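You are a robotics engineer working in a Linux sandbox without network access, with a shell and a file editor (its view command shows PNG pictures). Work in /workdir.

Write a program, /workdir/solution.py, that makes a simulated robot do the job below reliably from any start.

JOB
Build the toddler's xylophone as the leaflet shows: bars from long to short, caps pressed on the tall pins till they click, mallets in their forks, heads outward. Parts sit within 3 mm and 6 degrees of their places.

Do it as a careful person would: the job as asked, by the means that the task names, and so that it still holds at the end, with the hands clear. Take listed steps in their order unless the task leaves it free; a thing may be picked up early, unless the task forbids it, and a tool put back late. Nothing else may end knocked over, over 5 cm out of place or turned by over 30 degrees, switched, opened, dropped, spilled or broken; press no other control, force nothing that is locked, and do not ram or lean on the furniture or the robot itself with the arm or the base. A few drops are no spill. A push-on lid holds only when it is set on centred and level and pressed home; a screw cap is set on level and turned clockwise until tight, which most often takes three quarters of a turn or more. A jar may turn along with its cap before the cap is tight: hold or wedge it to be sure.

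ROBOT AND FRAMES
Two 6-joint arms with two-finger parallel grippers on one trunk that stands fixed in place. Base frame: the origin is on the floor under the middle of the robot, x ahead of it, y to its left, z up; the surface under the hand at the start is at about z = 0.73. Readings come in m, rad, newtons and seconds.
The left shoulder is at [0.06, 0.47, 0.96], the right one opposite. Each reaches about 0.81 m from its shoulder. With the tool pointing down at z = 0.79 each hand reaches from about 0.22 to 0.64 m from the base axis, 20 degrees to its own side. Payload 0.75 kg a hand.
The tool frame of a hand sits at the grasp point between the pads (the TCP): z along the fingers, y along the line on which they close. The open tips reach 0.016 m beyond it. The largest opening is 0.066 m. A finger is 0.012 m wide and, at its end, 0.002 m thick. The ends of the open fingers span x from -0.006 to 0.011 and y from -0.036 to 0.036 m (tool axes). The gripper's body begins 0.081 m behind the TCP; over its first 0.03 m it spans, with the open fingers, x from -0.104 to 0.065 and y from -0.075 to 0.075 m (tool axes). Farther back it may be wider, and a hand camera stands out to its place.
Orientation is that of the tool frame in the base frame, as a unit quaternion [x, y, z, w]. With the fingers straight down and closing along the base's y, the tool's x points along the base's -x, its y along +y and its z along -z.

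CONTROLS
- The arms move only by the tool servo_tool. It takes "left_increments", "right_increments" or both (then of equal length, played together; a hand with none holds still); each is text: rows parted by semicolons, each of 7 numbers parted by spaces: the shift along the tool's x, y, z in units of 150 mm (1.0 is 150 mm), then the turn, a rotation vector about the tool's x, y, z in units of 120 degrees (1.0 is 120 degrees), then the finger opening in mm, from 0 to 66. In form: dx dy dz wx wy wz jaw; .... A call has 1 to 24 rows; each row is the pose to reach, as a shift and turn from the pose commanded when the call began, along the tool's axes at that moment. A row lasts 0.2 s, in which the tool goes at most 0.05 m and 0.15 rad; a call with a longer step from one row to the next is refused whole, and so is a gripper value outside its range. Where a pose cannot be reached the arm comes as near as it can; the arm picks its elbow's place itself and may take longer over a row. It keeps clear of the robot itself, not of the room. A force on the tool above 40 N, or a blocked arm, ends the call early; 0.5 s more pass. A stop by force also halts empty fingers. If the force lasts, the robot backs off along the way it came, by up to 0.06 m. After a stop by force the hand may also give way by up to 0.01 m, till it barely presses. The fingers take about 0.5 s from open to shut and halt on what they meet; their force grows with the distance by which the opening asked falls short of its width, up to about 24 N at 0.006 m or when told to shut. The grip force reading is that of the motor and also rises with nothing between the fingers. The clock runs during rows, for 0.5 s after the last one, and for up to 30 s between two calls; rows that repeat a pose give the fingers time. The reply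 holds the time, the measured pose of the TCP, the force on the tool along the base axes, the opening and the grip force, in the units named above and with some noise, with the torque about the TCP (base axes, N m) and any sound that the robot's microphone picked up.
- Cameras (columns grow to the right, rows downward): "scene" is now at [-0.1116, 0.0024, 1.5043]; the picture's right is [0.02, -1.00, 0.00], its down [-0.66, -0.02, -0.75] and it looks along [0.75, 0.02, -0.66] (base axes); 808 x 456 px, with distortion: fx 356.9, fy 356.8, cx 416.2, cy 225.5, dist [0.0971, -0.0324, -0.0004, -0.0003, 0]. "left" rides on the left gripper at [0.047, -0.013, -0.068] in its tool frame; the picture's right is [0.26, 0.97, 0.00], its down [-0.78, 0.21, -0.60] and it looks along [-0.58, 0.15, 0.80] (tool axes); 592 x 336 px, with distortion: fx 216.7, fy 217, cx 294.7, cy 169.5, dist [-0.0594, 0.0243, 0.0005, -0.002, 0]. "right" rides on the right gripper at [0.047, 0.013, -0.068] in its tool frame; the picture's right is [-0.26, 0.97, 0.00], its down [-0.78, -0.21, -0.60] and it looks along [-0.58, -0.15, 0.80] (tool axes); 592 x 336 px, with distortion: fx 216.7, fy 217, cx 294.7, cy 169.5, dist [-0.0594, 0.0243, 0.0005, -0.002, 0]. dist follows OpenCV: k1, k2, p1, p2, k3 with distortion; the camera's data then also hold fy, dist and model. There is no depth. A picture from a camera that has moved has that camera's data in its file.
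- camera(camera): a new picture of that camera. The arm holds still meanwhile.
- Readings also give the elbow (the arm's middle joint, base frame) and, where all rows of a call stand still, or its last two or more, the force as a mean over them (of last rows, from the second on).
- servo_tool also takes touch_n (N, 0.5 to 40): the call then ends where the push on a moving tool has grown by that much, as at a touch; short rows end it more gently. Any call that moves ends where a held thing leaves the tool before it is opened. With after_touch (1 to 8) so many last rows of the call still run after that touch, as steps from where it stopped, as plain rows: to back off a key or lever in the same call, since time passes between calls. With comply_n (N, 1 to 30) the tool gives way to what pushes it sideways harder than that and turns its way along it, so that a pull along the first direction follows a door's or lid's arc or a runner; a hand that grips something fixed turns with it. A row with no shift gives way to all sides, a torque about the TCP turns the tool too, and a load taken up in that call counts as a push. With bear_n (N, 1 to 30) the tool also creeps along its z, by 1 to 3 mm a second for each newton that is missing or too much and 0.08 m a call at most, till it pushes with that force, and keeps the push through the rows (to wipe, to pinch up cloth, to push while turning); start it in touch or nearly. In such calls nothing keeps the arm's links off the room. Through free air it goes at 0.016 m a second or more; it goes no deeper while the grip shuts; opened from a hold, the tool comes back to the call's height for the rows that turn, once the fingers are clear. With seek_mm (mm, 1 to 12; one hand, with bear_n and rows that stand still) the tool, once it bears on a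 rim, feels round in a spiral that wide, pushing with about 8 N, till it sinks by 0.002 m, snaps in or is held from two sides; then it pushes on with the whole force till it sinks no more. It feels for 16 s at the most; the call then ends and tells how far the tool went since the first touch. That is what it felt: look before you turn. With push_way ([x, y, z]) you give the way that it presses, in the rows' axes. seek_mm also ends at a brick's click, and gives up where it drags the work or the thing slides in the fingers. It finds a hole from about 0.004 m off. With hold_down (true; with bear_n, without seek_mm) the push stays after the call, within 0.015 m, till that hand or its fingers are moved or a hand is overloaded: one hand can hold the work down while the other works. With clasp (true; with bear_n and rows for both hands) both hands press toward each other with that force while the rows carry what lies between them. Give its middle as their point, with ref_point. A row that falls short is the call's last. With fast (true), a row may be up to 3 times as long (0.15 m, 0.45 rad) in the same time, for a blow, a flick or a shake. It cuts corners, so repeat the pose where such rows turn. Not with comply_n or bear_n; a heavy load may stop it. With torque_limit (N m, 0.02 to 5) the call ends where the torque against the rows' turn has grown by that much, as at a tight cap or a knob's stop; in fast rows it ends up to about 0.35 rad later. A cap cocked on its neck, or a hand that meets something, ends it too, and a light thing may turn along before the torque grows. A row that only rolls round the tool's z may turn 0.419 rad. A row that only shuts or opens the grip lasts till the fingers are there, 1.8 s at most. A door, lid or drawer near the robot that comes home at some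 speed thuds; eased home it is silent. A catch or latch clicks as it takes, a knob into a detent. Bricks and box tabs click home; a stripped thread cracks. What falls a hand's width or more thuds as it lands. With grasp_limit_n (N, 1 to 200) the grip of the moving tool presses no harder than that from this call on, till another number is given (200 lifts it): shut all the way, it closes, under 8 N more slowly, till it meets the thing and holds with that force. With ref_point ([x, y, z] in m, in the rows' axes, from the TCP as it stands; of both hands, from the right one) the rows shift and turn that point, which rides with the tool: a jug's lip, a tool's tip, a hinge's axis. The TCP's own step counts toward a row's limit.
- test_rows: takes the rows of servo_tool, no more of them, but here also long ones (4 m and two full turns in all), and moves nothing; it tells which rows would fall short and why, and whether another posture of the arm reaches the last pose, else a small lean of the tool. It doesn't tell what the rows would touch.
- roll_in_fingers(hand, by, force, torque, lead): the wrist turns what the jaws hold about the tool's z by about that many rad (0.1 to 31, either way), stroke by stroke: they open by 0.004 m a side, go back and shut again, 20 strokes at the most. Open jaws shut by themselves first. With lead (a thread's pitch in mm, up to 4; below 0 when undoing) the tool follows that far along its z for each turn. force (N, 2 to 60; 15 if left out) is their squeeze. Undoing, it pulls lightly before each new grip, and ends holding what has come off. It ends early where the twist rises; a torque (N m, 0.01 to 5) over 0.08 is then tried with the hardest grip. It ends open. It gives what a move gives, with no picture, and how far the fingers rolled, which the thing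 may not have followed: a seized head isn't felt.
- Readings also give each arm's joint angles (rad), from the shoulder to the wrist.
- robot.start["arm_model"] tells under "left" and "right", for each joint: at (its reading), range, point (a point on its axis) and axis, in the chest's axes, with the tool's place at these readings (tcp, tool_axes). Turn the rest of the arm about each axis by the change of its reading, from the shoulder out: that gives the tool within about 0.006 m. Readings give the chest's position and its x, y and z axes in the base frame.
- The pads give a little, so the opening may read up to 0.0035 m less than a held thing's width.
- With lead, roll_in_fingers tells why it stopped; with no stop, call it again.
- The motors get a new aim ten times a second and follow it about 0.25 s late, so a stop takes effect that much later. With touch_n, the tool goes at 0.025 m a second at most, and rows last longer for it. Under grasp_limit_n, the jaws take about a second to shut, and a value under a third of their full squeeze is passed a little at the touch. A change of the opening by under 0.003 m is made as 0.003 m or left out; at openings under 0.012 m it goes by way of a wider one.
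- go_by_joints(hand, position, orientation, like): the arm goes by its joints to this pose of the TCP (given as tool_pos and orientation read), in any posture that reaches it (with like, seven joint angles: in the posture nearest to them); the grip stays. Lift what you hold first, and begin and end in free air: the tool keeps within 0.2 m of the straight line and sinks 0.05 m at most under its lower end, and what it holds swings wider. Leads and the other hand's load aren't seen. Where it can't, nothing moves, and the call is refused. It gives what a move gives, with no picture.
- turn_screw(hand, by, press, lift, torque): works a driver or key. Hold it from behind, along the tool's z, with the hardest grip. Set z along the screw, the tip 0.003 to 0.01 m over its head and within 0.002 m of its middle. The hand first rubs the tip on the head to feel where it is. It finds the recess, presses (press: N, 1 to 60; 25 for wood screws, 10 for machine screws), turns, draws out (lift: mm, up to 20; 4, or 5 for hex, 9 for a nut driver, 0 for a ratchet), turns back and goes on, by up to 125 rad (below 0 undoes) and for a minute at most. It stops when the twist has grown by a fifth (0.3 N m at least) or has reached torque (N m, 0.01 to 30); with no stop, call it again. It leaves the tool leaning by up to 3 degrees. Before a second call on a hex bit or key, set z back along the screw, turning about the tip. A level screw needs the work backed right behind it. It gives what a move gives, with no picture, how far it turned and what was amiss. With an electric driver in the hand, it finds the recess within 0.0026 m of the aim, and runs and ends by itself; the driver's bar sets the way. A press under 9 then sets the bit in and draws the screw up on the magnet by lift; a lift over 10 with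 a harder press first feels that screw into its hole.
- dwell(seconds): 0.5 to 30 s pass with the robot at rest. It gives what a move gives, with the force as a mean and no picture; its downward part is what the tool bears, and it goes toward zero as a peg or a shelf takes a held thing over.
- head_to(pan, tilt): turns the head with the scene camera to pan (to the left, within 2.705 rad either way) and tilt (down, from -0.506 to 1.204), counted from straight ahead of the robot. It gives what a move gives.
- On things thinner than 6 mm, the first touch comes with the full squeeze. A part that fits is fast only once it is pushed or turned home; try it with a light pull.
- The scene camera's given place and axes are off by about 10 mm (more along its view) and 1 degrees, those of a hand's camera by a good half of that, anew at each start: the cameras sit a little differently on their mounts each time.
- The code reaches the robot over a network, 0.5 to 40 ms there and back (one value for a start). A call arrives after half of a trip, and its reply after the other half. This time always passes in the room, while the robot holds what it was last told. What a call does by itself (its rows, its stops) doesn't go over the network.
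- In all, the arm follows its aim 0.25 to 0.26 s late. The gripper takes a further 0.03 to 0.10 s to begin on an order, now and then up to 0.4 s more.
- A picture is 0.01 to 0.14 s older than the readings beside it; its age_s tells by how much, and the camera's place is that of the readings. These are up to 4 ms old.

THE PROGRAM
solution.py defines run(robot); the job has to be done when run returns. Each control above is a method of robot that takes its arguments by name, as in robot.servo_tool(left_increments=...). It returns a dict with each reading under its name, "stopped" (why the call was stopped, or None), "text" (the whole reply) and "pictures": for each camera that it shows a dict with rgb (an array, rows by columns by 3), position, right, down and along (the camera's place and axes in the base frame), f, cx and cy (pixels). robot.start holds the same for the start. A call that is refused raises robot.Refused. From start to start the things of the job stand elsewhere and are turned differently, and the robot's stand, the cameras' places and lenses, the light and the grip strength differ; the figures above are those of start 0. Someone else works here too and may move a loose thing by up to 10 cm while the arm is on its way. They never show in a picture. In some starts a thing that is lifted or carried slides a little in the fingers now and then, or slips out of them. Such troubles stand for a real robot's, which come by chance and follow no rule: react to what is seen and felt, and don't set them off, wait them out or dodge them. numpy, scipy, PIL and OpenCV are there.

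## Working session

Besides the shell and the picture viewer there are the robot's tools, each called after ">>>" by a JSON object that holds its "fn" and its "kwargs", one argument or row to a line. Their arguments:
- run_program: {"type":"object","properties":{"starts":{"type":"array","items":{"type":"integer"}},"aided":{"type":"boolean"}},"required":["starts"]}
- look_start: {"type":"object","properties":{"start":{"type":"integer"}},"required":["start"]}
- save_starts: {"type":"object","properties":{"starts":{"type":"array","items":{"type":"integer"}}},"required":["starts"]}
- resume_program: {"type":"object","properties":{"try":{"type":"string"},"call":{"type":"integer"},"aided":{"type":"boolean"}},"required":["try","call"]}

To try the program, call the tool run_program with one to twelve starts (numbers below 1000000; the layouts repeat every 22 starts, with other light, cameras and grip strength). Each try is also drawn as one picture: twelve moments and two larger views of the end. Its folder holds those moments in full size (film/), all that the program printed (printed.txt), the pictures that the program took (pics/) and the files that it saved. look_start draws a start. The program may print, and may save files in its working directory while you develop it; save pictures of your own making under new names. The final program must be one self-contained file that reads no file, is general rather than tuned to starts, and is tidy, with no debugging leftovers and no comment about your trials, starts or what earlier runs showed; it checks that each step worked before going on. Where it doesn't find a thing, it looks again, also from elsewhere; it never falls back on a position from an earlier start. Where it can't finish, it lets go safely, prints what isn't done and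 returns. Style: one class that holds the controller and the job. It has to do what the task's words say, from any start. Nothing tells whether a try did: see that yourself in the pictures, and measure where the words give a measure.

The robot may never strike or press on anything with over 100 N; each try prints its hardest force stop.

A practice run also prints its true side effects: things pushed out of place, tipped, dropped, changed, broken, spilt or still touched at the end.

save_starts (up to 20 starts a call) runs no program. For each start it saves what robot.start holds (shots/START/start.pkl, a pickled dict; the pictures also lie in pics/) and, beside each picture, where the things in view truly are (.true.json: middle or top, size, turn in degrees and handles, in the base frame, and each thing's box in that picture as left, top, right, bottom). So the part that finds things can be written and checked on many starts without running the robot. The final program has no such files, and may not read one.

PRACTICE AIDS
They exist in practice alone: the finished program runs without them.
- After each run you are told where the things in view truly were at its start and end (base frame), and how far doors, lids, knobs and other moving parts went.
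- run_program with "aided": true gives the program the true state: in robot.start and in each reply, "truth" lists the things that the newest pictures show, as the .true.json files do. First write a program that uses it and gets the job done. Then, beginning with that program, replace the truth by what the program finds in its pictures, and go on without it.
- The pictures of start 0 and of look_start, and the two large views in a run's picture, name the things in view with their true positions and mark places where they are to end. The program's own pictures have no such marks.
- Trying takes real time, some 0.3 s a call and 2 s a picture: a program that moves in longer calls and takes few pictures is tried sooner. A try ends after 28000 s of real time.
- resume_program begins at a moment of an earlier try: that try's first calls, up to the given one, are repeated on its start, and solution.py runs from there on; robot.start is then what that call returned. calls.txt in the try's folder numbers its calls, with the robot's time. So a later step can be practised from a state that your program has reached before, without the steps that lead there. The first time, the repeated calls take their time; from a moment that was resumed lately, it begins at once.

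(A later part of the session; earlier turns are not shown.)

```bash
cd /workdir; cat src/g_job.py src/h_run.py
```

```text
    # ------------------------------------------------------------ taking and putting

    def make_room(self, hand):
        self.park(HANDS[1 - HANDS.index(hand)])

    def check_on(self, hand, part, slack):
        """Measures a part afresh that should be in the hand's sight. It may have been moved or be gone."""
        view, before = self.look(hand), self.where(part)
        moves = grid(np.linspace(-slack, slack, 15), np.linspace(-slack, slack, 15), (-3 * MM, 0, 3 * MM), (0, -3 * DEG, 3 * DEG))
        around = pose(about(EZ, moves[:, 3]) @ before[:3, :3], before[:3, 3] + moves[:, :3])
        guess = best_placements([view], part.outline, around, blur=2)[0]
        guess[2, 3] = before[2, 3]
        fit = self.measure(view, part, guess, self.blockers(part), (6, 4, 3, 2, 1.5, 1.5))
        self.note("check", view, part, fit, before)
        part.seat, part.T = None, fit and fit.T
        if not fit:
            self.last_seen = before[:3, 3]
            self.find_parts([view])
        change = fit and to_twist(inv(before) @ fit.T)
        if not fit or length(change[:3]) > slack + 4 * MM or length(change[3:]) > 12 * DEG:
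            raise Setback(f"the {part.name} isn't as it was")

    def peer_at(self, hand, part):
        """Takes a last look at a part right under the fingers. If their shadow dims its edges, its pose stays as it was."""
        view = self.look(hand)
        fit = fit_outline([view], part.outline, part.T, spread_in(part.T, (2, 2, 0.8), (0.7, 0.7, 2)), (4, 3, 2, 1.5, 1.5),
                          boxes=self.blockers(part))
        self.note("check", view, part, fit, part.T)
        if fit.share > 0.78 and fit.strain < 16:
            part.T = fit.T
        elif fit.share < 0.5 or part.kind != "cap":
            self.check_on(hand, part, 4 * MM)

    def study(self, part):
        """Measures a loose part from right above it."""
        hand, T = self.overlook(part.T[:3, 3], np.random.uniform(-0.8, 0.8), 0.1)
        self.make_room(hand)
        self.jaw[hand] = 66 * MM
        self.travel(hand, T)
        self.check_on(hand, part, 15 * MM)

    def way_from(self, part, place):
        """The route of a loose part, with the grip in which it is taken."""
        lowest = sorted(corners_of(moved(part.T, part.boxes))[0], key=lambda corner: corner[2])[:4]
        part.T = shift(z=max(0, min(self.floor(corner) - corner[2] for corner in lowest))) @ part.T
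        takes = {hand: self.takes(hand, part, part.T) for hand in HANDS}
        route = self.route(part, place, {hand: (part.grips, takes[hand][0]) for hand in HANDS})
        return route, route and inv(part.T) @ takes[route.hand][1][route.grip]

    def shove(self, part, hand, tool, way, end):
        """Pushes a loose part with the shut fingertips, from that pose of the tool along the way."""
        grip = inv(part.T) @ tool
        self.note("shove", part, hand, tool, way, end)
        self.make_room(hand)
        self.jaw[hand] = 0
        self.travel(hand, shift(z=0.035) @ tool @ shift(z=-0.02))
        self.check_on(hand, part, 12 * MM)
        start = pose(tool[:3, :3], apply(part.T @ grip, TIP)) @ shift(*-TIP)
        hover = corners_of(moved(part.T, part.boxes))[..., 2].max() - apply(start, TIP)[2] + 8 * MM
        self.travel(hand, shift(z=hover + 8 * MM) @ start)
        self.land(hand, shift(z=hover) @ start, (TIP,), 1.5 * MM)
        part.T, part.shoves, self.last_seen = None, part.shoves + 1, end[:3, 3]
        self.mishaps.append(start)
        self.lower_to(hand, apply(start, TIP)[2] - 4 * MM, TIP)
        self.slide(hand, way + 6 * MM * unit(way), 4 * MM)
        self.rise(hand, 0.035)

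    def pick(self, part, place):
        """Grips a loose part in a way that suits the place it is bound for. One that lies awkwardly is pushed first."""
        route, grip = self.way_from(part, place)
        if not route or route.cost > AWKWARD:
            self.study(part)
            route, grip = self.way_from(part, place)
        if not route or route.cost > AWKWARD + 3 * part.shoves:
            push = self.best_push(part)
            if push and (not route or push[0] < route.cost):
                return self.shove(part, *push[1:])
        if not route:
            part.snags, self.last_seen = part.snags + 1, part.T[:3, 3]
            raise Setback(f"no hand can take the {part.name} there")
        T, hand, squared = part.T, route.hand, part.grips[route.grip]
        self.note("route", part, route, T @ grip)
        self.make_room(hand)
        self.jaw[hand] = min(width_in(part, grip) + JAW_SPARE, 66 * MM)
        self.travel(hand, shift(z=0.035) @ T @ grip @ shift(z=-0.03))
        self.check_on(hand, part, 12 * MM)
        hover = corners_of(moved(part.T, part.boxes))[..., 2].max() - apply(part.T @ grip, PAD)[2] + 10 * MM
        self.travel(hand, shift(z=hover + 8 * MM) @ part.T @ grip)
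        for _ in range(3):
            self.land(hand, shift(z=hover) @ part.T @ grip, tolerance=1.2 * MM)
            self.peer_at(hand, part)
            if length((apply(self.tool(hand), PAD) - apply(part.T @ grip, PAD))[:2]) < 1.8 * MM:
                break
        short = self.lower_to(hand, apply(part.T @ grip, PAD)[2], step=2.5 * MM)
        if short > 3.5 * MM:
            raise Setback(f"the fingers don't get down round the {part.name}")
        self.set_jaw(hand, 0)
        off = (apply(inv(part.T @ grip) @ self.tool(hand), PAD) - PAD) * [1, 0, 1]
        part.in_hand = part.gripped = shift(*-off) @ inv(squared)
        self.held[hand], part.T = part, None
        part.width, part.widest, part.failures = width_in(part, squared), width_in(part, grip), 0
        self.note("gripped", hand, part, short, off)
        self.check_grip(hand)
        self.rise(hand, 0.03)

    def check_grip(self, hand):
        """Makes sure by the opening that the part is between the fingers."""
        part = self.held[hand]
        if not part.width - 5 * MM < self.reading[hand + "_grip_width"] < part.widest + 3 * MM:
            self.last_seen = apply(self.tool(hand), PAD)
            self.let_go(hand)
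            raise Setback(f"the {part.name} isn't in the grip")

    def let_go(self, hand):
        """Opens the fingers and lifts the hand off. Returns where the part was."""
        part = self.held[hand]
        T, self.held[hand], part.in_hand = self.tool(hand) @ part.in_hand, None, None
        self.set_jaw(hand, max(part.width, self.reading[hand + "_grip_width"]) + JAW_SPARE)
        self.rise(hand, 0.035)
        return T

    def fit_in_hand(self, view, part):
        """Fits a held part in a view whose pose is given in the tool's axes."""
        def fitted(start, reaches=(2, 1.5, 1.5, 1.5)):
            pitch = 1.5 if part.kind == "mallet" else 4
            return fit_outline([view], part.outline, start, spread_in(start, (3, 1.5, 3), (1.5, pitch, 1.5)), reaches)

        def agreement(fit):
            return fit.count * fit.share

        if part.kind == "cap":
            # A cap seen end on shows little of its depth and lean, so these are kept near what they were at the grip.
            covariance = spread_in(SIGHT @ part.gripped[:3, :3], (2, 0.7, 1.2), (0.7, 1.4, 1))
            starts = pose(np.eye(3), grid((0, -1, 1, -2, 2), (0, -0.7, 0.7), [0]) @ SIGHT * MM) @ part.gripped
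            return max((fit_outline([view], part.outline, part.gripped, covariance, (1.5, 1.5, 1.5), start) for start in starts),
                       key=lambda fit: fit.share - 0.008 * fit.strain)
        fit = fitted(part.in_hand)
        if fit.share < 0.85:
            fit = max(fit, fitted(part.in_hand, (5, 4, 3, 2, 1.5, 1.5)), key=agreement)
        if fit.share < 0.85:
            slips = grid(np.arange(-14, 15, 2) * MM, [0], np.arange(-14, 15, 2) * MM, np.arange(-30, 31, 3) * DEG)
            around = pose(about(EY, slips[:, 3]), PAD + slips[:, :3]) @ shift(*-PAD) @ part.in_hand
            slipped = fitted(best_placements([view], part.outline, around, blur=1.5)[0], (3, 2, 1.5, 1.5))
            if slipped.share > max(0.65, fit.share + 0.1):
                fit = max(fit, slipped, key=agreement)
        return fit

    def inspect(self, hand, over_frame=True):
        """Measures how the part sits in the fingers, and where the hand is over the frame."""
        self.check_grip(hand)
        part, view = self.held[hand], self.look(hand)
        own = SimpleNamespace(**{**vars(view), "T": self.camera_mount(hand)})
        fit = self.fit_in_hand(own, part)
        self.note("held", own, part, fit)
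        if fit.share < 0.5 or fit.count < 15:
            if over_frame:
                raise Setback(f"the {part.name} can't be made out in the fingers")
            return
        before, part.in_hand = part.in_hand, fit.T
        if part.kind == "cap" and cap_upset(own, fit.T):
            part.gripped, part.in_hand = part.gripped @ UPSIDE_DOWN, fit.T @ UPSIDE_DOWN
        if length(to_twist(inv(before) @ part.in_hand)[3:]) > 10 * DEG:
            raise Setback(f"the {part.name} sits otherwise in the fingers than it did")
        self.doubt[self.FRAME_STATE, self.FRAME_STATE] += np.diag([0.3 * MM, 0.3 * MM, 0.05 * DEG]) ** 2
        if over_frame and not self.sight_frame(view):
            self.rise(hand, 0.035)
            self.find_frame(hand)
            raise Setback("the frame isn't where it was")

    def misfit(self, hand, seat):
        """How far the held part's marks are from where the seat has them, and by what angle it leans."""
        part = self.held[hand]
        T, goal = self.tool(hand) @ part.in_hand, self.frame() @ seat
        axis = 0 if part.kind == "mallet" else 2
        return apply(T, part.marks) - apply(goal, part.marks), np.arccos(min(1, T[:3, axis] @ goal[:3, axis]))

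    def line_up(self, hand, seat, hover, tolerance):
        """Brings the held part to that height right above its seat."""
        part = self.held[hand]

        def goal():
            return shift(z=hover) @ self.frame() @ seat @ inv(part.in_hand)

        self.travel(hand, shift(z=0.014) @ goal())
        self.inspect(hand)
        for attempt in range(5):
            if leeway(self.joints_for(hand, goal())) < -0.03:
                raise Setback(f"the {part.name} doesn't reach its place in this grip")
            self.land(hand, goal(), apply(part.in_hand, part.marks), 0.7 * tolerance)
            self.inspect(hand)
            miss, lean = self.misfit(hand, seat)
            self.note("lined", miss, lean)
            if length(miss[:, :2]).max() < tolerance * (1 + 0.15 * attempt) and lean < 4 * DEG:
                return
        raise Setback(f"the {part.name} can't be lined up")

    def put_aside(self, hand, T):
        """Sets the held part down on the table."""
        part = self.held[hand]
        self.travel(hand, shift(z=0.025) @ T @ inv(part.in_hand))
        if part.failures < PATIENCE:
            self.inspect(hand, over_frame=False)
        self.land(hand, shift(z=8 * MM) @ T @ inv(part.in_hand))
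        if self.lower_to(hand, T[2, 3] - MM, part.in_hand[:3, 3]) > 12 * MM:
            raise Setback(f"the {part.name} doesn't get down to the table")
        there = self.let_go(hand)
        part.T = pose(T[:3, :3], np.r_[there[:2, 3], T[2, 3]])

    def put_bar(self, hand, place, seat):
        part = self.held[hand]
        self.line_up(hand, seat, TALL_PIN - RAIL_TOP + 4 * MM, 0.7 * MM)
        middle = part.in_hand[:3, 3]
        self.lower_to(hand, seat[2, 3] + 11 * MM, middle)
        self.inspect(hand)
        miss, lean = self.misfit(hand, seat)
        self.note("lined", miss, lean)
        if length(miss[:, :2]).max() > 2.2 * MM or miss[:, 2].max() > SHORT_PIN - RAIL_TOP - 1.5 * MM:
            raise Setback(f"the {part.name} doesn't go over its pins")
        self.lower_to(hand, seat[2, 3], part.in_hand[:3, 3], 2.5 * MM)

    def put_cap(self, hand, place, seat):
        part, on_tip = self.held[hand], TALL_PIN + CAP_HEIGHT / 2
        for _ in range(4):
            self.line_up(hand, seat, on_tip + 2 * MM - CAP_SEAT, 0.6 * MM)
            middle = part.in_hand[:3, 3]
            self.slide(hand, EZ * (on_tip - 5.5 * MM - apply(self.tool(hand), middle)[2]))
            miss = self.misfit(hand, seat)[0][0]
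            self.note("entered", miss * 1000)
            if miss[2] < on_tip - 2.5 * MM - CAP_SEAT and length(miss[:2]) < 1.6 * MM:
                self.lower_to(hand, CAP_SEAT + 2 * MM, middle)
                return self.press(hand, place, (12, 18, 24, 30))
        raise Setback("the cap doesn't find its pin")

    def put_mallet(self, hand, place, seat):
        """The forks don't guide a mallet along its handle, so it is set in anew if it has drifted that way."""
        aim = seat
        for attempt in range(3):
            if attempt:
                self.rise(hand, 0.025)
            self.line_up(hand, aim, 18 * MM, 1.0 * MM)
            self.lower_to(hand, seat[2, 3] + 1.5 * MM, self.held[hand].in_hand[:3, 3])
            self.inspect(hand)
            miss, lean = self.misfit(hand, seat)
            self.note("lined", miss, lean)
            drift = miss.mean(0) @ self.frame()[:3, 1]
            if abs(drift) < (1.3 + 0.3 * attempt) * MM:
                break
            aim = shift(y=-0.7 * drift) @ aim

    def deliver(self, hand, place, aside=False):
        """Takes the held part to its place or, if this grip won't do for that, to a rest on the table."""
        part = self.held[hand]
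        reluctance = 50 * (aside or part.failures >= PATIENCE)
        route = self.route(part, place, {hand: (inv(part.in_hand)[None], np.zeros(1))}, reluctance)
        if route:
            self.note("route", part, route, route.T @ inv(part.in_hand))
        if not route or (route.final and (aside or part.failures > PATIENCE)):
            return self.put_aside(hand, self.any_rest(hand))
        if not route.final:
            return self.put_aside(hand, route.T)
        seat = inv(self.frame()) @ route.T
        {"bar": self.put_bar, "cap": self.put_cap, "mallet": self.put_mallet}[part.kind](hand, place, seat)
        part.seat, place.part = seat, part
        self.let_go(hand)
        view = self.look(hand)
        self.sight_frame(view)
        self.verify(view, place)

    def press_home(self, place):
        """Presses a cap that sits on its pin with the shut fingertips."""
        part, best = place.part, {}
        for hand in HANDS:
            costs, tools = self.holds(hand, part, self.where(part), part.grips, True, self.surroundings(part))
            best[hand] = costs.min(), tools[costs.argmin()][:3, :3]
        hand = min(HANDS, key=lambda hand: best[hand][0])

        def over(height):
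            return pose(best[hand][1], self.where(part)[:3, 3] + (CAP_HEIGHT / 2 + height) * EZ) @ shift(*-TIP)

        self.make_room(hand)
        self.jaw[hand] = 0
        self.travel(hand, over(0.025))
        for tolerance in (np.inf, 0.8 * MM):
            if not self.sight_frame(self.look(hand)):
                self.find_frame(hand)
                raise Setback("the frame isn't where it was")
            self.land(hand, over(8 * MM), (TIP,), tolerance)
        self.lower_to(hand, apply(over(MM), TIP)[2], TIP)
        self.press(hand, place, (18, 26, 32, 37))
        self.rise(hand, 0.035)

    def verify(self, view, place):
        """Looks if a part sits in its place. Returns its pose as the view shows it, or None."""
        part, T = place.part, self.where(place.part)
        fit = fit_outline([view], part.outline, T, spread_in(T, (2, 2, 1), (0.7, 0.7, 2)), (5, 3, 2, 1.5, 1.5), boxes=self.blockers(part))
        marks = apply(inv(self.frame()) @ fit.T, part.marks)
        misses = min((abs(ends - apply(place.seat, part.marks)) for ends in (marks, marks[::-1])), key=np.max)
        self.note("verify", view, part, fit, misses)
        seated = fit.share > 0.6 and length(misses[:, :2]).max() < 2.5 * MM and misses[:, 2].max() < 3.5 * MM
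        place.done = place.clicked if part.kind == "cap" else seated
        if seated and part.kind == "bar" and length(view.T[:3, 3] - T[:3, 3]) < 0.16:
            part.seat = inv(self.frame()) @ flat(*fit.T[:2, 3], BAR_SEAT, heading(fit.T))
        return fit.T if fit.share > 0.6 else None

    # ------------------------------------------------------------ the job

    def loose_for(self, place):
        return [part for part in self.parts if part.kind == place.kind and part.index in (None, place.index) and part.seat is None]

    def part_for(self, place):
        """The part to go on with. Like parts are dealt out to their places from left to right."""
        like = self.loose_for(place)
        self.search(lambda: any(part.T is not None for part in like))
        known = sorted((part for part in like if part.T is not None), key=lambda part: -part.T[1, 3])
        if not known:
            raise Setback(f"{place.name} can't be found")
        rank = sum(other.kind == place.kind and not other.part and other.seat[1, 3] > place.seat[1, 3] for other in self.places)
        place.meant = min(enumerate(known), key=lambda entry: (
            entry[1].snags > 4, entry[1] is not place.meant, not self.on_frame(entry[1].T[:3, 3]), abs(entry[0] - rank)))[1]
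        return place.meant

    def capped(self, bar):
        return any(place.kind == "cap" and place.index == bar.index and place.part for place in self.places)

    def buried(self, cap, place):
        """Tells whether a cap is gone from sight, or lies on the plate where the fingers don't get at it."""
        if cap.T is None or not self.on_frame(cap.T[:3, 3]) or cap.T[2, 3] > BAR_SEAT + 5 * MM:
            return cap.T is None
        route = self.way_from(cap, place)[0]
        return not route or route.cost > AWKWARD

    def take_off(self, part, place):
        """Takes a loose part off the frame and sets it on the table."""
        def step(hand):
            if hand:
                return self.deliver(hand, place, aside=True)
            self.search(lambda: part.T is not None, self.last_seen)
            if part.T is None:
                raise Setback(f"the {part.name} can't be found")
            self.pick(part, place)

        self.persist(place, step, lambda: part.T is not None and not self.on_frame(part.T[:3, 3]), 10)

    def dig_out(self, cap, place, spot):
        """Lifts off uncapped bars, the nearest first, till a fallen cap can be taken out. Then puts them back."""
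        bars = self.places[:len(BAR_NAMES)]
        while self.buried(cap, place):
            y, span = (spot[1], 1.0) if cap.T is None else (cap.T[1, 3], 0.07)
            gaps = [abs(self.where(bar.part)[1, 3] - y) if bar.done and not self.capped(bar) else np.inf for bar in bars]
            if min(gaps) > span:
                break
            bar = bars[np.argmin(gaps)]
            part, there = bar.part, self.where(bar.part)
            part.T, part.seat, bar.part, bar.done = there, None, None, False
            self.take_off(part, bar)
            self.search(lambda: cap.T is not None, there[:3, 3], all_over=False)
        if cap.T is not None and self.on_frame(cap.T[:3, 3]):
            self.take_off(cap, place)
        for bar in bars:
            if not bar.done:
                self.fill(bar)

    def track_down(self, place):
        """Finds the part that was last lost from sight, and digs it out if it is a cap among the bars."""
        like, spot, self.last_seen = self.loose_for(place), self.last_seen, None
        self.search(lambda: all(part.T is not None for part in like), spot)
        for part in like:
            if part.kind == "cap" and part.snags <= 4 and self.buried(part, place):
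                part.snags += 3
                self.dig_out(part, place, spot)

    def look_closer(self, place):
        """Verifies a place from right above it."""
        hand, T = self.overlook(self.where(place.part)[:3, 3], np.random.uniform(-0.8, 0.8), 0.12)
        self.make_room(hand)
        self.jaw[hand] = 66 * MM
        view = self.look_from(hand, T)
        if not self.sight_frame(view):
            view = self.find_frame(hand)
        return self.verify(view, place)

    def mend(self, place):
        """Takes a second look at a part that doesn't seem to be home, and presses it home or counts it as loose."""
        part, seen = place.part, self.look_closer(place)
        if place.done or (part.kind == "bar" and self.capped(place)):
            return
        if part.kind == "cap" and seen is not None and length((seen - self.where(part))[:2, 3]) < 2.5 * MM:
            return self.press_home(place)
        self.last_seen = self.where(part)[:3, 3]
        part.T, part.seat, place.part = seen, None, None

    def recover(self):
        """Gets the hands off what they may touch, and sees what they still hold."""
        for hand in HANDS:
            self.mishaps.append(self.tool(hand))
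            with suppress(Setback):
                if self.held[hand]:
                    self.held[hand].failures += 1
                    self.check_grip(hand)
                if self.tool(hand)[2, 3] < 0.08:
                    self.rise(hand, 0.03)

    def empty_hands(self):
        """Puts down what the hands hold."""
        for hand in HANDS:
            for _ in range(3):
                if self.held[hand]:
                    self.held[hand].failures = PATIENCE
                    try:
                        self.put_aside(hand, self.any_rest(hand))
                    except Setback:
                        self.recover()
            if self.held[hand]:
                with suppress(Setback):
                    self.let_go(hand)

    def persist(self, place, step, finished, most=30):
        """Takes steps till the work is finished. Each starts from what the last one left, and is told which hand is full."""
        self.mishaps = []
        for _ in range(most):
            try:
                step(next((hand for hand in HANDS if self.held[hand]), None))
            except (Setback, ValueError) as setback:
                print(f"{place.name}: {setback}")
                self.recover()
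            if finished():
                return
        self.empty_hands()

    def fill(self, place):
        def step(hand):
            if hand:
                self.deliver(hand, place)
            elif place.part:
                self.mend(place)
            elif self.last_seen is not None:
                self.track_down(place)
            else:
                self.pick(self.part_for(place), place)

        self.persist(place, step, lambda: place.done or not self.ready(place))

    def ready(self, place):
        return place.kind != "cap" or self.places[place.index].done

    def review(self):
        """Looks the xylophone over, each half with the nearer hand's camera, and closer at what seems amiss."""
        for hand in HANDS:
            self.jaw[hand] = 66 * MM
            view = self.find_frame(hand)
            done = [place for place in self.places if place.done and SIDE[hand] * place.seat[1, 3] > 0]
            for place in done:
                self.verify(view, place)
            for place in done:
                if not place.done:
                    self.look_closer(place)

    def build(self):
        self.survey()
        due = []
        for kind in ("bar", "cap", "mallet"):
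            due += [place for place in self.places if place.kind == kind]
            for _ in range(3):
                for place in due:
                    if not place.done and self.ready(place):
                        self.fill(place)
                with suppress(Setback):
                    self.review()
                if all(place.done for place in due):
                    break

    def run(self):
        try:
            self.build()
        except Setback as setback:
            print(f"Giving up: {setback}")
        finally:
            self.empty_hands()
            for hand in HANDS:
                with suppress(Setback):
                    self.park(hand)
        undone = [place.name for place in self.places if not place.done]
        print("Not done: " + ", ".join(undone) if undone else "The xylophone is built.")


def run(robot):
    XylophoneBuilder(robot).run()
```

```bash
cd /workdir; sed -n 262,305p src/d_control.py; cat dev/t42.py; cat dev/off.py; cat dev/x11.py; cat dev/x9.py; cat dev/mk.sh; ls runs; df -h /workdir
```

```text
            bear(force)
            felt, sunk = self.reading[hand + "_contact_force"][2], height - apply(self.tool(hand), PAD)[2]
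            self.note("press", force, self.reading[hand + "_contact_force"], sunk * 1000)
            if place.clicked or felt > 33 or sunk > 9 * MM:
                break
        bear(0)

    # ------------------------------------------------------------ looking

    def look(self, hand):
        picture = self.call("camera", camera=hand)["pictures"][hand]
        view = make_view(picture, self.tool(hand) @ self.camera_mount(hand), self.balance[hand])
        view.hand, view.q, view.jaw = hand, self.joints(hand), self.reading[hand + "_grip_width"]
        self.cover_fingers(view)
        return view

    def look_from(self, hand, T):
        self.travel(hand, T)
        return self.look(hand)

    def cover_fingers(self, view):
        view.free[:] = 1
        for piece in finger_pieces(view.jaw):
            hide(view, apply(inv(self.camera_mount(view.hand)), piece))

    def find_mount(self, views):
        """Measures where a camera sits on its hand from the outline of the open fingers."""
        hand = views[0].hand
        views = [SimpleNamespace(**{**vars(view), "T": MOUNT[hand], "free": np.ones_like(view.free)}) for view in views]
        steps = np.arange(-16.5, 17, 1.5) * MM
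        outline = partial(finger_outline, views[0].jaw)
        start = best_placements(views, outline, pose(np.eye(3), grid(steps, steps, steps)), blur=2)[0]
        fit = fit_outline(views, outline, np.eye(4), spread(5, 0.35), (5, 4, 3, 2, 1.5, 1.5), start)
        self.mount[hand] = inv(fit.T) @ MOUNT[hand]

    def sight_frame(self, view, search=False, least=0.5):
        """Fits the frame in a view and refines the estimates by it. Tells whether the frame was found."""
        hand, arm, held = view.hand, self.ARM_STATE[view.hand], self.held[view.hand]
        for corners in corners_of(moved(inv(self.camera_mount(hand)) @ held.in_hand, held.boxes)) if held else ():
            hide(view, corners)

        def camera(state):
            return self.tool_at(hand, view.q, state) @ self.camera_mount(hand, state)

exec(open('/workdir/dev/off.py').read())
from multiprocessing import Pool
CASES={'g57':('025_start57',190,620,'green bar',(361,-22,2)),'b63':('025_start63',254,488,'blue bar',(317,-33,2.5)),'m60':('025_start60',763,1000,'mallet',(500,156,58)),
 'm61':('025_start61',1105,1400,'mallet',(512,104,55)),'m54':('024_start54',619,749,'mallet',(520,49,53)),'m56':('025_start56',811,900,'mallet',(618,-208,13)),
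 'c65':('025_start65',972,1239,'cap',(476,44,21)),'c61':('025_start61',406,492,'cap',(499,-198,22)),'m57':('025_start57',1424,1432,'mallet',(629,-198,13))}
def prep(key):
    run,a,b,name,at=CASES[key]; run='/workdir/runs/'+run
    snap=min(glob.glob(run+'/s/setback*'),key=lambda f:abs(int(f.split('_')[-1][:-4])-a)); s,view=load(run,snap)
    s.note=lambda *a:None
    return s,view,[n for n in s.cams if a<n<=b],name,np.array(at)*MM
def job(key):
    s,view,ns,name,at=prep(key); out=[]; t=time.time(); seen=0
    for n in ns[:int(os.environ.get('N',24))]:
        v=view(n); s.correction[v.hand]=np.eye(4); v=view(n); s.sight_frame(v,least=.7); miss=s.missing()
        px=pixels_of(v,at[None]); vis=in_sight(v,px)[0] and length(at-v.T[:3,3])<.33; seen+=vis
        s.find_parts([v],fallen=True)
        for p in miss:
            if p.T is not None: out.append((n,(p.T[:3,3]-at)*1000))
            p.T=None
        if vis and not(out and out[-1][0]==n): out.append((n,None))
    good=[n for n,d in out if d is not None and length(d)<8]
    return '%s: %d visible, %d good, %.1f s/view; missed %s; wrong %s'%(key,seen,len(good),(time.time()-t)/len(ns[:24]),[n for n,d in out if d is None],[(n,d.round().tolist()) for n,d in out if d is not None and length(d)>=8])
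if __name__=='__main__':
    with Pool(2) as P:
        for r in P.imap(job,sys.argv[1:] or list(CASES)): _print(r,flush=True)
exec(open('/workdir/dev/main.py').read())
exec(open('/workdir/dev/dev.py').read())
import sys,glob,json
sys.path.insert(0,'/workdir/dev'); from sheet import sheet
def replay(run,cls=XylophoneBuilder):
    L=pickle.load(open(run+'/log.pkl','rb')); s=cls(SimpleNamespace(start=L[0][2])); V=[]
    for i,l in enumerate(L):
        if 'left_tool_pos' in l[2]: s.reading=l[2]
        if l[0]=='camera' and l[1]['camera']!='scene':
            s.robot.camera=lambda camera:l[2]; v=s.look(l[1]['camera']); v.n=i+1; V.append(v)
    return s,V
from PIL import Image
def load(run,snap,first=None):
    """Dev restored from a snapshot, and a function that gives the view of call n (my numbering)"""
    L=pickle.load(open(run+'/log.pkl','rb')); snap=os.path.abspath(snap); run=os.path.abspath(run); cwd=os.getcwd(); os.chdir('/tmp')
    s=Dev(SimpleNamespace(start=[x[2] for x in L if 'left_tool_pos' in x[2]][-1])); s.restore(snap); os.chdir(cwd)
    last=int([l for l in open(run+'/o.txt')][-1].split()[0]); n0=last-len(L)
    cams=[n0+i+1 for i,l in enumerate(L) if l[0]=='camera']
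    files=sorted(glob.glob(run+'/pics/*.png'),key=lambda f:int(os.path.basename(f).split('_')[0]))[-len(cams):]
    def view(n):
        l=L[n-n0-1]; f=files[cams.index(n)]; h=l[1]['camera']; assert h in f
        p=json.load(open(f[:-3]+'json')); p['rgb']=np.array(Image.open(f))[...,:3]
        s.reading=[x[2] for x in L[:n-n0] if 'left_tool_pos' in x[2]][-1]; s.robot.camera=lambda camera:{**l[2],'pictures':{h:p}}; s.robot.Refused=ValueError
        v=s.look(h); v.n=n; return v
    s.L=L; s.n0=n0; s.cams=cams
    return s,view
class Dropper(Dev):
    P=dict(bar=.25,cap=.35,mallet=1); most=3; drop_hand=None; quota=0
    def fill(s,place):
        s.quota=int(np.random.random()<s.P[place.kind] and not getattr(place,'had',0)); place.had=1; super().fill(place)
    def dig_out(s,cap,place,spot): s.say('DIG',cap.T is not None and show(cap.T),spot*1000); super().dig_out(cap,place,spot); s.say('DUG',cap.T is not None and show(cap.T))
    def note(s,what,*a):
        if what=='gripped': a[1].fresh=True
        if what=='route': s.final=a[1].final
        super().note(what,*a)
    def travel(s,hand,goal):
        p=s.held[hand]
        if p and getattr(p,'fresh',0) and s.quota and (s.final or np.random.random()<.3):
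            if not s.anchored[hand]: s.anchor(hand)
            s.drop_hand=hand; s.quota=0
        if p: p.fresh=False
        super().travel(hand,goal)
    def call(s,c,**k):
        h=s.drop_hand
        if not(h and c=='servo_tool'): return super().call(c,**k)
        s.drop_hand=None; rows=k[h+'_increments'].split('; '); p=s.held[h]; n=len(rows)
        j=np.random.randint(1 if p.kind=='mallet' else n//3,max(n-2,n//3+2))
        k[h+'_increments']='; '.join(rows[:j]+[r.rsplit(' ',1)[0]+' %.1f'%(p.width*1000+8) for r in rows[j:j+2]])
        super().call(c,**k); s.command[h],s.anchored[h]=s.joints(h),False; s.set_jaw(h,0)
        raise Setback('DROP %s row %d of %d at %s'%(p.name,j,n,apply(inv(s.frame()),apply(s.tool(h),PAD))*1000))
def run(robot):
    s=Dropper(robot)
    try: s.run()
    except ZeroDivisionError: pass
    except Exception: s.say('EXC',traceback.format_exc()); _print('EXC')
    finally: s.save(); _print('undone',sum(not p.done for p in s.places))
def run(robot):
    s=Dev(robot)
    try: s.run()
    except ZeroDivisionError: pass
    except Exception: s.say('EXC',traceback.format_exc()); _print('EXC')
    finally: s.save(); _print('undone',sum(not p.done for p in s.places))
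#!/bin/bash
# builds solution.py from src/, with optional dev tails
cd /workdir; cat src/*.py > dev/main.py; cat dev/main.py "$@" > solution.py; python3 -m py_compile solution.py && wc -l solution.py
003_start18
004_start0
005_start0
006_start11
007_start3
008_start0
008_start11
008_start12
008_start14
008_start15
008_start17
008_start2
008_start20
008_start5
008_start8
009_start0
010_start0
011_start0
012_start0
013_start0
014_start0
014_start13
015_start0
016_start0
017_start0
018_start0
019_start0
020_start0
021_start1
021_start11
021_start12
021_start2
021_start21
021_start4
021_start5
021_start7
022_start13
022_start14
022_start18
022_start21
023_start22
023_start25
023_start28
023_start30
023_start31
023_start32
023_start35
023_start36
023_start37
023_start38
023_start39
023_start40
024_start31
024_start32
024_start36
024_start37
024_start38
024_start40
024_start41
024_start45
024_start46
024_start48
024_start50
024_start54
025_start55
025_start56
025_start57
025_start59
025_start60
025_start61
025_start62
025_start63
025_start64
025_start65
025_start66
025_start68
Filesystem      Size  Used Avail Use% Mounted on
/dev/vda        252G  9.0G   73G  12% /
```

```bash
cd /workdir; cat dev/dev.py; cat dev/t40.py; cat dev/sub.py; cat dev/ev.sh; cat dev/x8.py
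```

```text
import pickle, time, os, traceback, sys
_print=print
def print(*a,**k):
    if k or not os.path.exists("o.txt") or os.getcwd()=="/tmp": _print(*a,**k)
np.set_printoptions(linewidth=200,suppress=True,precision=1)
def show(T): x=to_twist(T); return np.r_[x[:3]*1000,np.degrees(x[3:])]
def pose_text(T):
    z=T[:3,2]; return '%s az %.0f tilt %.0f xz %.2f'%(T[:3,3]*1000,np.degrees(np.arctan2(z[1],z[0])),np.degrees(np.arccos(-z[2])),T[2,0])
def draw(v,outs,k=2,boxes=()):
    im=cv2.resize(np.uint8(np.clip(v.image[:,:,::-1],0,255)),None,fx=k,fy=k,interpolation=cv2.INTER_CUBIC)
    c,_=cv2.findContours(cv2.resize(v.free,None,fx=k,fy=k,interpolation=0),cv2.RETR_LIST,cv2.CHAIN_APPROX_NONE); cv2.drawContours(im,c,-1,(255,0,255),1)
    for o,T in outs:
        r,p,n=traced(v,o,T,boxes)
        for u in p[in_sight(v,p)]: cv2.circle(im,tuple(np.int32(np.round(((u+.5)*k-.5)*16))),16,(0,255,0),-1,cv2.LINE_AA,4)
    return im
class Dev(XylophoneBuilder):
    def __init__(s,r):
        s.log=[]; s.out=open('o.txt','w'); s.n=0; s.t0=time.time(); os.makedirs('d',exist_ok=True); super().__init__(r)
    def say(s,*a): print(s.n,'%.0f'%s.reading['clock'],*a,file=s.out); s.out.flush()
    def call(s,c,**k):
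        t=time.time(); r=super().call(c,**k); s.n+=1
        s.log.append((c,k,{a:b for a,b in r.items() if a!='pictures'},{h:s.command[h].copy() for h in HANDS},time.time()-t))
        if r.get('stopped') or 'out of reach' in r['text']: s.say('STOPPED',c,r['stopped'],[x for x in r['text'].split('\n') if 'reach' in x])
        for key in r:
            if not(key.startswith(('left','right','chest','head')) or key.startswith('stop') or key in('text','clock','pictures','taken','truth')): s.say('KEY',key,r[key])
        return r
    def look(s,h):
        v=super().look(h); v.n=s.n; v.truth=getattr(s,'truth',None); return v
    def pic(s,tag,v,outs,boxes=()):
        cv2.imwrite('d/%03d_%s.jpg'%(v.n,tag),draw(v,outs,2,boxes))
    def note(s,what,*a):
        if what=='frame':
            v,f=a; s.say('  frame',v.n,'%.2f %d'%(f.share,f.count),s.state[30:]*[1e3,1e3,57.3],'corr',(apply(s.correction[v.hand],v.T[:3,3]-.1*EZ)-v.T[:3,3]+.1*EZ)*1000,'sd',np.sqrt(np.diag(f.covariance))[:3]*1000)
            if s.parts[0].seat is not None or any(s.held.values()): s.pic('frame',v,[(partial(frame_outline,[p.part for p in s.places if p.done]),s.frame())],s.blockers())
        elif what=='found': p,f=a; s.say('found',p.name,show(f.T),'%.2f %d'%(f.share,f.count))
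        elif what=='route': p,r,T=a; s.say('route',p.name,r.hand,'final' if r.final else 'rest '+str(show(r.T)),'cost %.2f'%r.cost,pose_text(T),'lee %.2f'%leeway(s.joints_for(r.hand,T)))
        elif what=='check':
            v,p,f,b=a; s.say('  check',p.name,f and '%s d %s %.2f %d'%(show(f.T),(f.T-b)[:3,3]*1000,f.share,f.count)); s.pic('check',v,[(p.outline,f.T if f else b)])
        elif what=='gripped': h,p,short,off=a; s.say('  gripped w %.1f short %.1f'%(s.reading[h+'_grip_width']*1000,short*1000),off*1000)
        elif what=='held': v,p,f=a; s.say('  held d',(f.T-p.in_hand)[:3,3]*1000,np.degrees(Rotation.from_matrix(f.T[:3,:3]@p.in_hand[:3,:3].T).as_rotvec()),'%.2f %d'%(f.share,f.count)); s.pic('held',v,[(p.outline,f.T)])
        elif what=='shove': p,h,T,w,e=a; s.say('SHOVE',p.name,h,show(p.T),pose_text(T),'way',w*1000,'end',show(e))
        elif what=='lined': s.say('  lined',(a[0]*1000).ravel(),'%.1f'%np.degrees(a[1]))
        elif what=='verify': v,p,f,m=a; s.say('  verify',p.name,(m*1000).ravel(),'%.2f %d'%(f.share,f.count)); s.pic('verify',v,[(p.outline,f.T)])
        else: s.say(what,*a)
    def snapshot(s,name):
        d={k:v for k,v in vars(s).items() if k not in('robot','out','log','reading','t0')}; K=('outline','grips','costs'); o=[[getattr(p,k) for k in K] for p in s.parts]
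        for p in s.parts: p.outline=p.grips=p.costs=None
        os.makedirs('s',exist_ok=True); pickle.dump(d,open('s/%s_%d.pkl'%(name,s.n),'wb'))
        for p,f in zip(s.parts,o): p.outline,p.grips,p.costs=f
    def fill(s,place):
        s.snapshot('fill'); super().fill(place); s.say('DONE' if place.done else 'FAILED',place.name)
        s.fails=getattr(s,'fails',0)+(not place.done)
        if s.fails>=getattr(s,'most',2): raise ZeroDivisionError
    def recover(s):
        s.say('SETBACK',sys.exc_info()[1] if isinstance(sys.exc_info()[1],Setback) else 'EXC '+traceback.format_exc()); super().recover(); s.snapshot('setback')
    def review(s): s.say('REVIEW'); super().review(); s.say('undone',[p.name for p in s.places if p.part and not p.done])
    def restore(s,path):
        d=pickle.load(open(path,'rb')); fresh=s.parts; vars(s).update(d)
        for p,f in zip(s.parts,fresh):
            for k,v in vars(f).items():
                if k in('tumbles','outline','grips','costs','symmetries','rests','marks','boxes') or not hasattr(p,k): setattr(p,k,v)
        for p,f in zip(s.places,new_places()):
            for k,v in vars(f).items():
                if k=='seat' or not hasattr(p,k): setattr(p,k,v)
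    def save(s): pickle.dump(s.log,open('log.pkl','wb')); s.say('real %.0f s, in calls %.0f s'%(time.time()-s.t0,sum(l[4] for l in s.log)))
exec(open('/workdir/dev/off.py').read())
from multiprocessing import Pool
s,view=load('runs/024_start54','runs/024_start54/s/setback_636.pkl')
for p in s.parts[16:]: p.grips,p.costs=mallet_grips()
def sd(P,boxes):
    back=inv(np.array([b.T for b in boxes])); h=np.array([b.half for b in boxes])[:,None]
    q=abs(apply(back,P))-h
    return (length(np.maximum(q,0))+np.minimum(q.max(-1),0)).min(0)
def settle(x,y,yaw,boxes,relax,rng):
    t=np.linspace(0.016,HANDLE_LENGTH-0.004,30)
    def drop(x,y,yaw):
        best=None; d=-np.array([np.cos(yaw),np.sin(yaw),0])
        zs=np.arange(0.085,-0.002,-0.0005); ok=sd(np.c_[0*zs+x,0*zs+y,zs],boxes)>HEAD_RADIUS; z0=zs[np.argmin(ok)-1] if not ok.all() else zs[-1]
        P=np.r_[x,y,0]+t[None,:,None]*d+zs[:,None,None]*EZ
        free=(sd(P.reshape(-1,3),boxes)>HANDLE_RADIUS).reshape(len(zs),-1); hz=zs[np.where(free.all(0),len(zs),np.argmin(free,0))-1]
        sl=np.linspace(-.5,.5,101); zh=np.maximum(z0,(hz[None]-sl[:,None]*t).max(1)); E=zh+sl*0.04; k=E.argmin()
        return E[k],pose(about(EZ,yaw)@about(EY,np.arctan(sl[k])),[x,y,zh[k]])
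    E,T=drop(x,y,yaw)
    for i in range(relax):
        c=np.r_[x,y,yaw]+rng.normal(size=3)*[.003,.003,.04]; e,t2=drop(*c)
        if e<E-1e-4: E,T,(x,y,yaw)=e,t2,c
    return T
def job(i):
    rng=np.random.default_rng(i); part=s.parts[16] if s.parts[16].T[0,3]<.6 else s.parts[17]; place=s.places[16]
    F=s.frame(); x,y=F[:2,3]+[rng.uniform(-.09,.15),rng.uniform(0.0,.2)]
    boxes=[b for b in s.obstacles(part)+s.floor_boxes()]
    part.T=settle(x,y,rng.uniform(0,2*np.pi),boxes,rng.choice([0,40]),rng); part.shoves=0; s.mishaps=[]; t=time.time()
    T=part.T.copy(); r,g=s.way_from(part,place); txt='%d %s yaw %.0f pitch %.0f: '%(i,apply(inv(F),T[:3,3])*1000,np.degrees(heading(T)),np.degrees(np.arcsin(T[2,0])))
    txt+='%.1f %s'%(r.cost,r.final) if r else 'NONE'
    if not r or r.cost>AWKWARD:
        p=s.best_push(part); txt+=' push %s'%(p and '%.1f'%p[0])
    return txt+' %.1fs'%(time.time()-t)
if __name__=='__main__':
    with Pool(os.cpu_count()) as P:
        R=P.map(job,range(int(sys.argv[1])),1)
    for r in R:
        if 'push' in r: _print(r)
    _print(len(R),'none',sum('NONE' in r for r in R),'stuck',sum('NONE push None' in r for r in R),'time',np.mean([float(r.split()[-1][:-1]) for r in R]))
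def sub(f,a,b,n=1):
    f={'A':'src/a_geometry.py','B':'src/b_models.py','C':'src/c_vision.py','D':'src/d_control.py','E':'src/e_survey.py','F':'src/f_plan.py','G':'src/g_job.py','H':'src/h_run.py'}.get(f,f)
    f='/workdir/'+f; s=open(f).read(); assert s.count(a)>=1,(f,a); assert n==0 or s.count(a)==1,('many',f,a); open(f,'w').write(s.replace(a,b))
def between(f,a,b,new):
    f={'A':'src/a_geometry.py','B':'src/b_models.py','C':'src/c_vision.py','D':'src/d_control.py','E':'src/e_survey.py','F':'src/f_plan.py','G':'src/g_job.py','H':'src/h_run.py'}.get(f,f)
    f='/workdir/'+f; s=open(f).read(); i=s.index(a); j=s.index(b,i+1) if b else len(s); open(f,'w').write(s[:i]+new+s[j:])
#!/bin/bash
# ev.sh run start from to [n]
awk -v b=$3 -v c=$4 '$1>=b && $1<=c' runs/$1_start$2/o.txt | grep "SETBACK\|FAILED\|EXC\|pop\|SHOVE\|DIG\|DUG\|found\|DONE" | sed 's/a move was cut short: stopped in row//; s/  */ /g' | cut -c1-${6:-125} | awk '{k=$0; sub(/^[0-9]+ [0-9]+ /,"",k); if(k!=p)print; p=k}' | head -${5:-30}
def run(robot):
    s=Dev(robot)
    try:
        s.restore('/workdir/runs/014_start0/cap_362.pkl')
        for place in s.places[8:]:
            if place.name=='the left mallet': s.snapshot('caps')
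            s.fill(place); s.say('DONE' if place.done else 'FAILED',place.name)
            if not place.done: break
        s.review(); s.say([p.name for p in s.places if not p.done])
        for h in HANDS: s.park(h)
    finally: s.save()
```

```bash
cd /workdir; cp -r src src_v25; for s in 55 62 64; do echo == $s; grep -n "DROP\|SHOVE\|found\|FAILED" runs/025_start$s/o.txt | cut -c1-210 | head -12; ls runs/025_start$s/s | tr '\n' ' ' | cut -c1-400; echo; done
```

```text
== 55
31:39 57 found red bar [ 585.2 -274.6    6.4    0.    -0.1    1.7] 1.00 170
32:39 57 found orange bar [585.  252.3   4.6   0.   -0.  177.1] 1.00 164
33:39 57 found yellow bar [553.8 449.4   4.8  -0.1  -0.    0. ] 0.97 153
34:39 57 found green bar [ 582.6 -438.4    5.8    0.     0.1    0.9] 0.98 153
35:39 57 found teal bar [ 584.7 -219.3    5.4   -0.1    0.1    1.7] 0.98 147
36:39 57 found blue bar [585.8 363.8   4.6  -0.1  -0.1 177. ] 1.00 146
37:39 57 found purple bar [ 441.1 -380.4    4.9   -0.     0.   135.2] 0.96 135
38:39 57 found pink bar [585.7 307.7   4.3  -0.    0.  179.2] 0.99 137
39:39 57 found cap [ 667.7 -376.4    7.    -0.     0.     0. ] 1.00 58
40:39 57 found cap [ 551.8 -390.3    7.    -0.    -0.    -0. ] 1.00 58
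41:39 57 found cap [458.1 287.5   7.   -0.    0.    0. ] 1.00 58
42:39 57 found cap [462.4 405.4   7.   -0.    0.   -0. ] 1.00 58
fill_160.pkl fill_184.pkl fill_223.pkl fill_246.pkl fill_315.pkl fill_343.pkl fill_39.pkl fill_407.pkl fill_454.pkl fill_498.pkl fill_562.pkl fill_636.pkl fill_707.pkl fill_743.pkl fill_771.pkl fill_848.pkl fill_889.pkl fill_99.pkl setback_112.pkl setback_135.pkl setback_137.pkl setback_139.pkl setback_142.pkl setback_144.pkl setback_146.pkl setback_148.pkl setback_150.pkl setback_152.pkl setback_

== 62
31:38 56 found red bar [ 576.6 -328.     5.1   -0.     0.     4.7] 1.00 160
32:38 56 found orange bar [566.8 246.9   6.   -0.   -0.2 173.3] 0.96 158
33:38 56 found yellow bar [585.  422.3   5.4   0.    0.1  38.7] 0.95 150
34:38 56 found green bar [ 530.1 -513.8   -4.6    0.    -0.1  177.5] 1.00 156
35:38 56 found teal bar [ 712.6 -343.     3.7   -0.     0.1   89. ] 0.99 148
36:38 56 found blue bar [618.6 195.8   5.3   0.1  -0.  176. ] 0.99 144
37:38 56 found purple bar [ 499.9 -405.2    4.5   -0.    -0.1  141. ] 0.91 128
38:38 56 found pink bar [387.5 326.2   8.7  -0.    0.  129.7] 0.94 120
39:38 56 found cap [379.5 131.9   7.    0.   -0.   -0. ] 1.00 58
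40:38 56 found cap [ 587.9 -268.6    7.    -0.     0.    -0. ] 1.00 58
41:38 56 found cap [ 665.9 -379.6    7.    -0.    -0.     0. ] 1.00 58
42:38 56 found cap [578.8 307.4   7.   -0.    0.   -0. ] 1.00 58
fill_133.pkl fill_155.pkl fill_195.pkl fill_236.pkl fill_284.pkl fill_307.pkl fill_378.pkl fill_38.pkl fill_492.pkl fill_83.pkl setback_103.pkl setback_105.pkl setback_107.pkl setback_109.pkl setback_111.pkl setback_114.pkl setback_117.pkl setback_120.pkl setback_123.pkl setback_125.pkl setback_127.pkl setback_129.pkl setback_131.pkl setback_133.pkl setback_252.pkl setback_321.pkl setback_438.pkl 

== 64
31:39 57 found red bar [ 429.  -392.3    4.7   -0.    -0.2   10.3] 0.95 161
32:39 57 found orange bar [600.2 199.6   5.8   0.1  -0.1 176.9] 1.00 163
33:39 57 found yellow bar [578.4 419.5   6.9  -0.1  -0.1 126.4] 0.97 154
34:39 57 found green bar [ 598.8 -383.4    5.9   -0.2   -0.1  178.7] 0.90 131
35:39 57 found teal bar [ 601.3 -273.     5.3    0.    -0.1    1.9] 0.99 146
36:39 57 found blue bar [682.6 266.    2.7   0.    0.   20.1] 0.99 144
37:39 57 found purple bar [ 660.8 -467.9    1.8    0.     0.1  137.6] 0.91 81
38:39 57 found pink bar [709.5 356.5   4.7   0.1   0.1   2.8] 0.99 136
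39:39 57 found cap [402.3 106.6   7.   -0.   -0.    0. ] 1.00 58
40:39 57 found cap [357.8  -5.7  -2.    0.  180.   -0. ] 1.00 58
41:39 57 found cap [ 582.7 -321.5    7.     0.     0.     0. ] 1.00 58
42:39 57 found cap [ 694.4 -343.9    7.    -0.     0.     0. ] 1.00 58
fill_297.pkl fill_317.pkl fill_358.pkl fill_39.pkl fill_423.pkl fill_462.pkl fill_486.pkl fill_531.pkl fill_593.pkl fill_648.pkl fill_675.pkl fill_758.pkl fill_818.pkl fill_846.pkl fill_89.pkl fill_890.pkl fill_931.pkl fill_974.pkl setback_1000.pkl setback_1003.pkl setback_1005.pkl setback_1007.pkl setback_1009.pkl setback_101.pkl setback_1012.pkl setback_226.pkl setback_258.pkl setback_367.pkl se
```

```bash
cd /workdir; dev/ev.sh 025 55 100 140 12 200; echo; dev/ev.sh 025 62 84 110 12 200; echo; dev/ev.sh 025 64 90 226 12 200; grep -h "frame" runs/025_start55/o.txt | awk '$1>112 && $1<125' | cut -c1-100 | tail -1; grep -h "frame" runs/025_start62/o.txt | awk '$1>84 && $1<103' | cut -c1-100 | tail -1;  grep -h "frame" runs/025_start64/o.txt | awk '$1>101 && $1<110' | cut -c1-100 | tail -1
```

```text
110 193 SETBACK DROP orange bar row 6 of 9 at [ 39.9 111.9 77.8]
117 205 found orange bar [534.2 142.6 39.6 0.3 -0.1 2.7] 0.99 139
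119 210 SHOVE orange bar left [534.5 142.9 39.5 0.1 -0.2 2.9] [492.9 149.9 57.9] az -90 tilt 35 xz 0.57 way [-100. 173.2 0. ] end [434.5 316.1 5.5 0. 0. 2.9]
133 244 found orange bar [522.3 151.9 38.2 -1.9 -0.1 177.5] 0.98 119
135 248 SETBACK no hand can take the orange bar there

96 172 SETBACK DROP orange bar row 6 of 9 at [ 36.7 111.3 78.7]
101 177 found orange bar [537.3 94.5 39.5 0.2 8.6 178.6] 0.99 127
103 182 SETBACK no hand can take the orange bar there

99 168 SETBACK DROP orange bar row 6 of 9 at [ 36.7 110.4 80.1]
104 173 found orange bar [546.2 90.7 38.6 -4.4 -1. 0.4] 1.00 164
106 177 SHOVE orange bar left [546.3 90.8 39.8 -2.8 -0.2 0.5] [504.6 99.9 58.3] az -90 tilt 35 xz 0.57 way [ 0. 200. 0.] end [546.3 290.8 5.5 0. 0. 0.5]
142 281 found orange bar [543.2 126.5 39.5 0.2 -2.4 177.1] 0.94 144
144 285 SHOVE orange bar left [543.2 126.9 39.3 -0.2 0.5 177.2] [496.8 124.2 59.2] az 45 tilt 25 xz 0.42 way [ 0. 200. 0.] end [543.2 326.9 5.5 0. 0. 177.2]
226 472 SETBACK the orange bar can't be found
117 205   frame 117 0.84 344 [509.8  16.3  -0.3] corr [-1.   0.9 -1.9] sd [0.1 0.1 0.1]
101 177   frame 101 0.89 432 [514.3 -33.7   0.1] corr [-0.   0.1 -0.3] sd [0.1 0.1 0.1]
104 173   frame 104 0.89 449 [523.  -35.9  -0.1] corr [ 0.3  0.3 -0.3] sd [0.1 0.1 0.1]
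```

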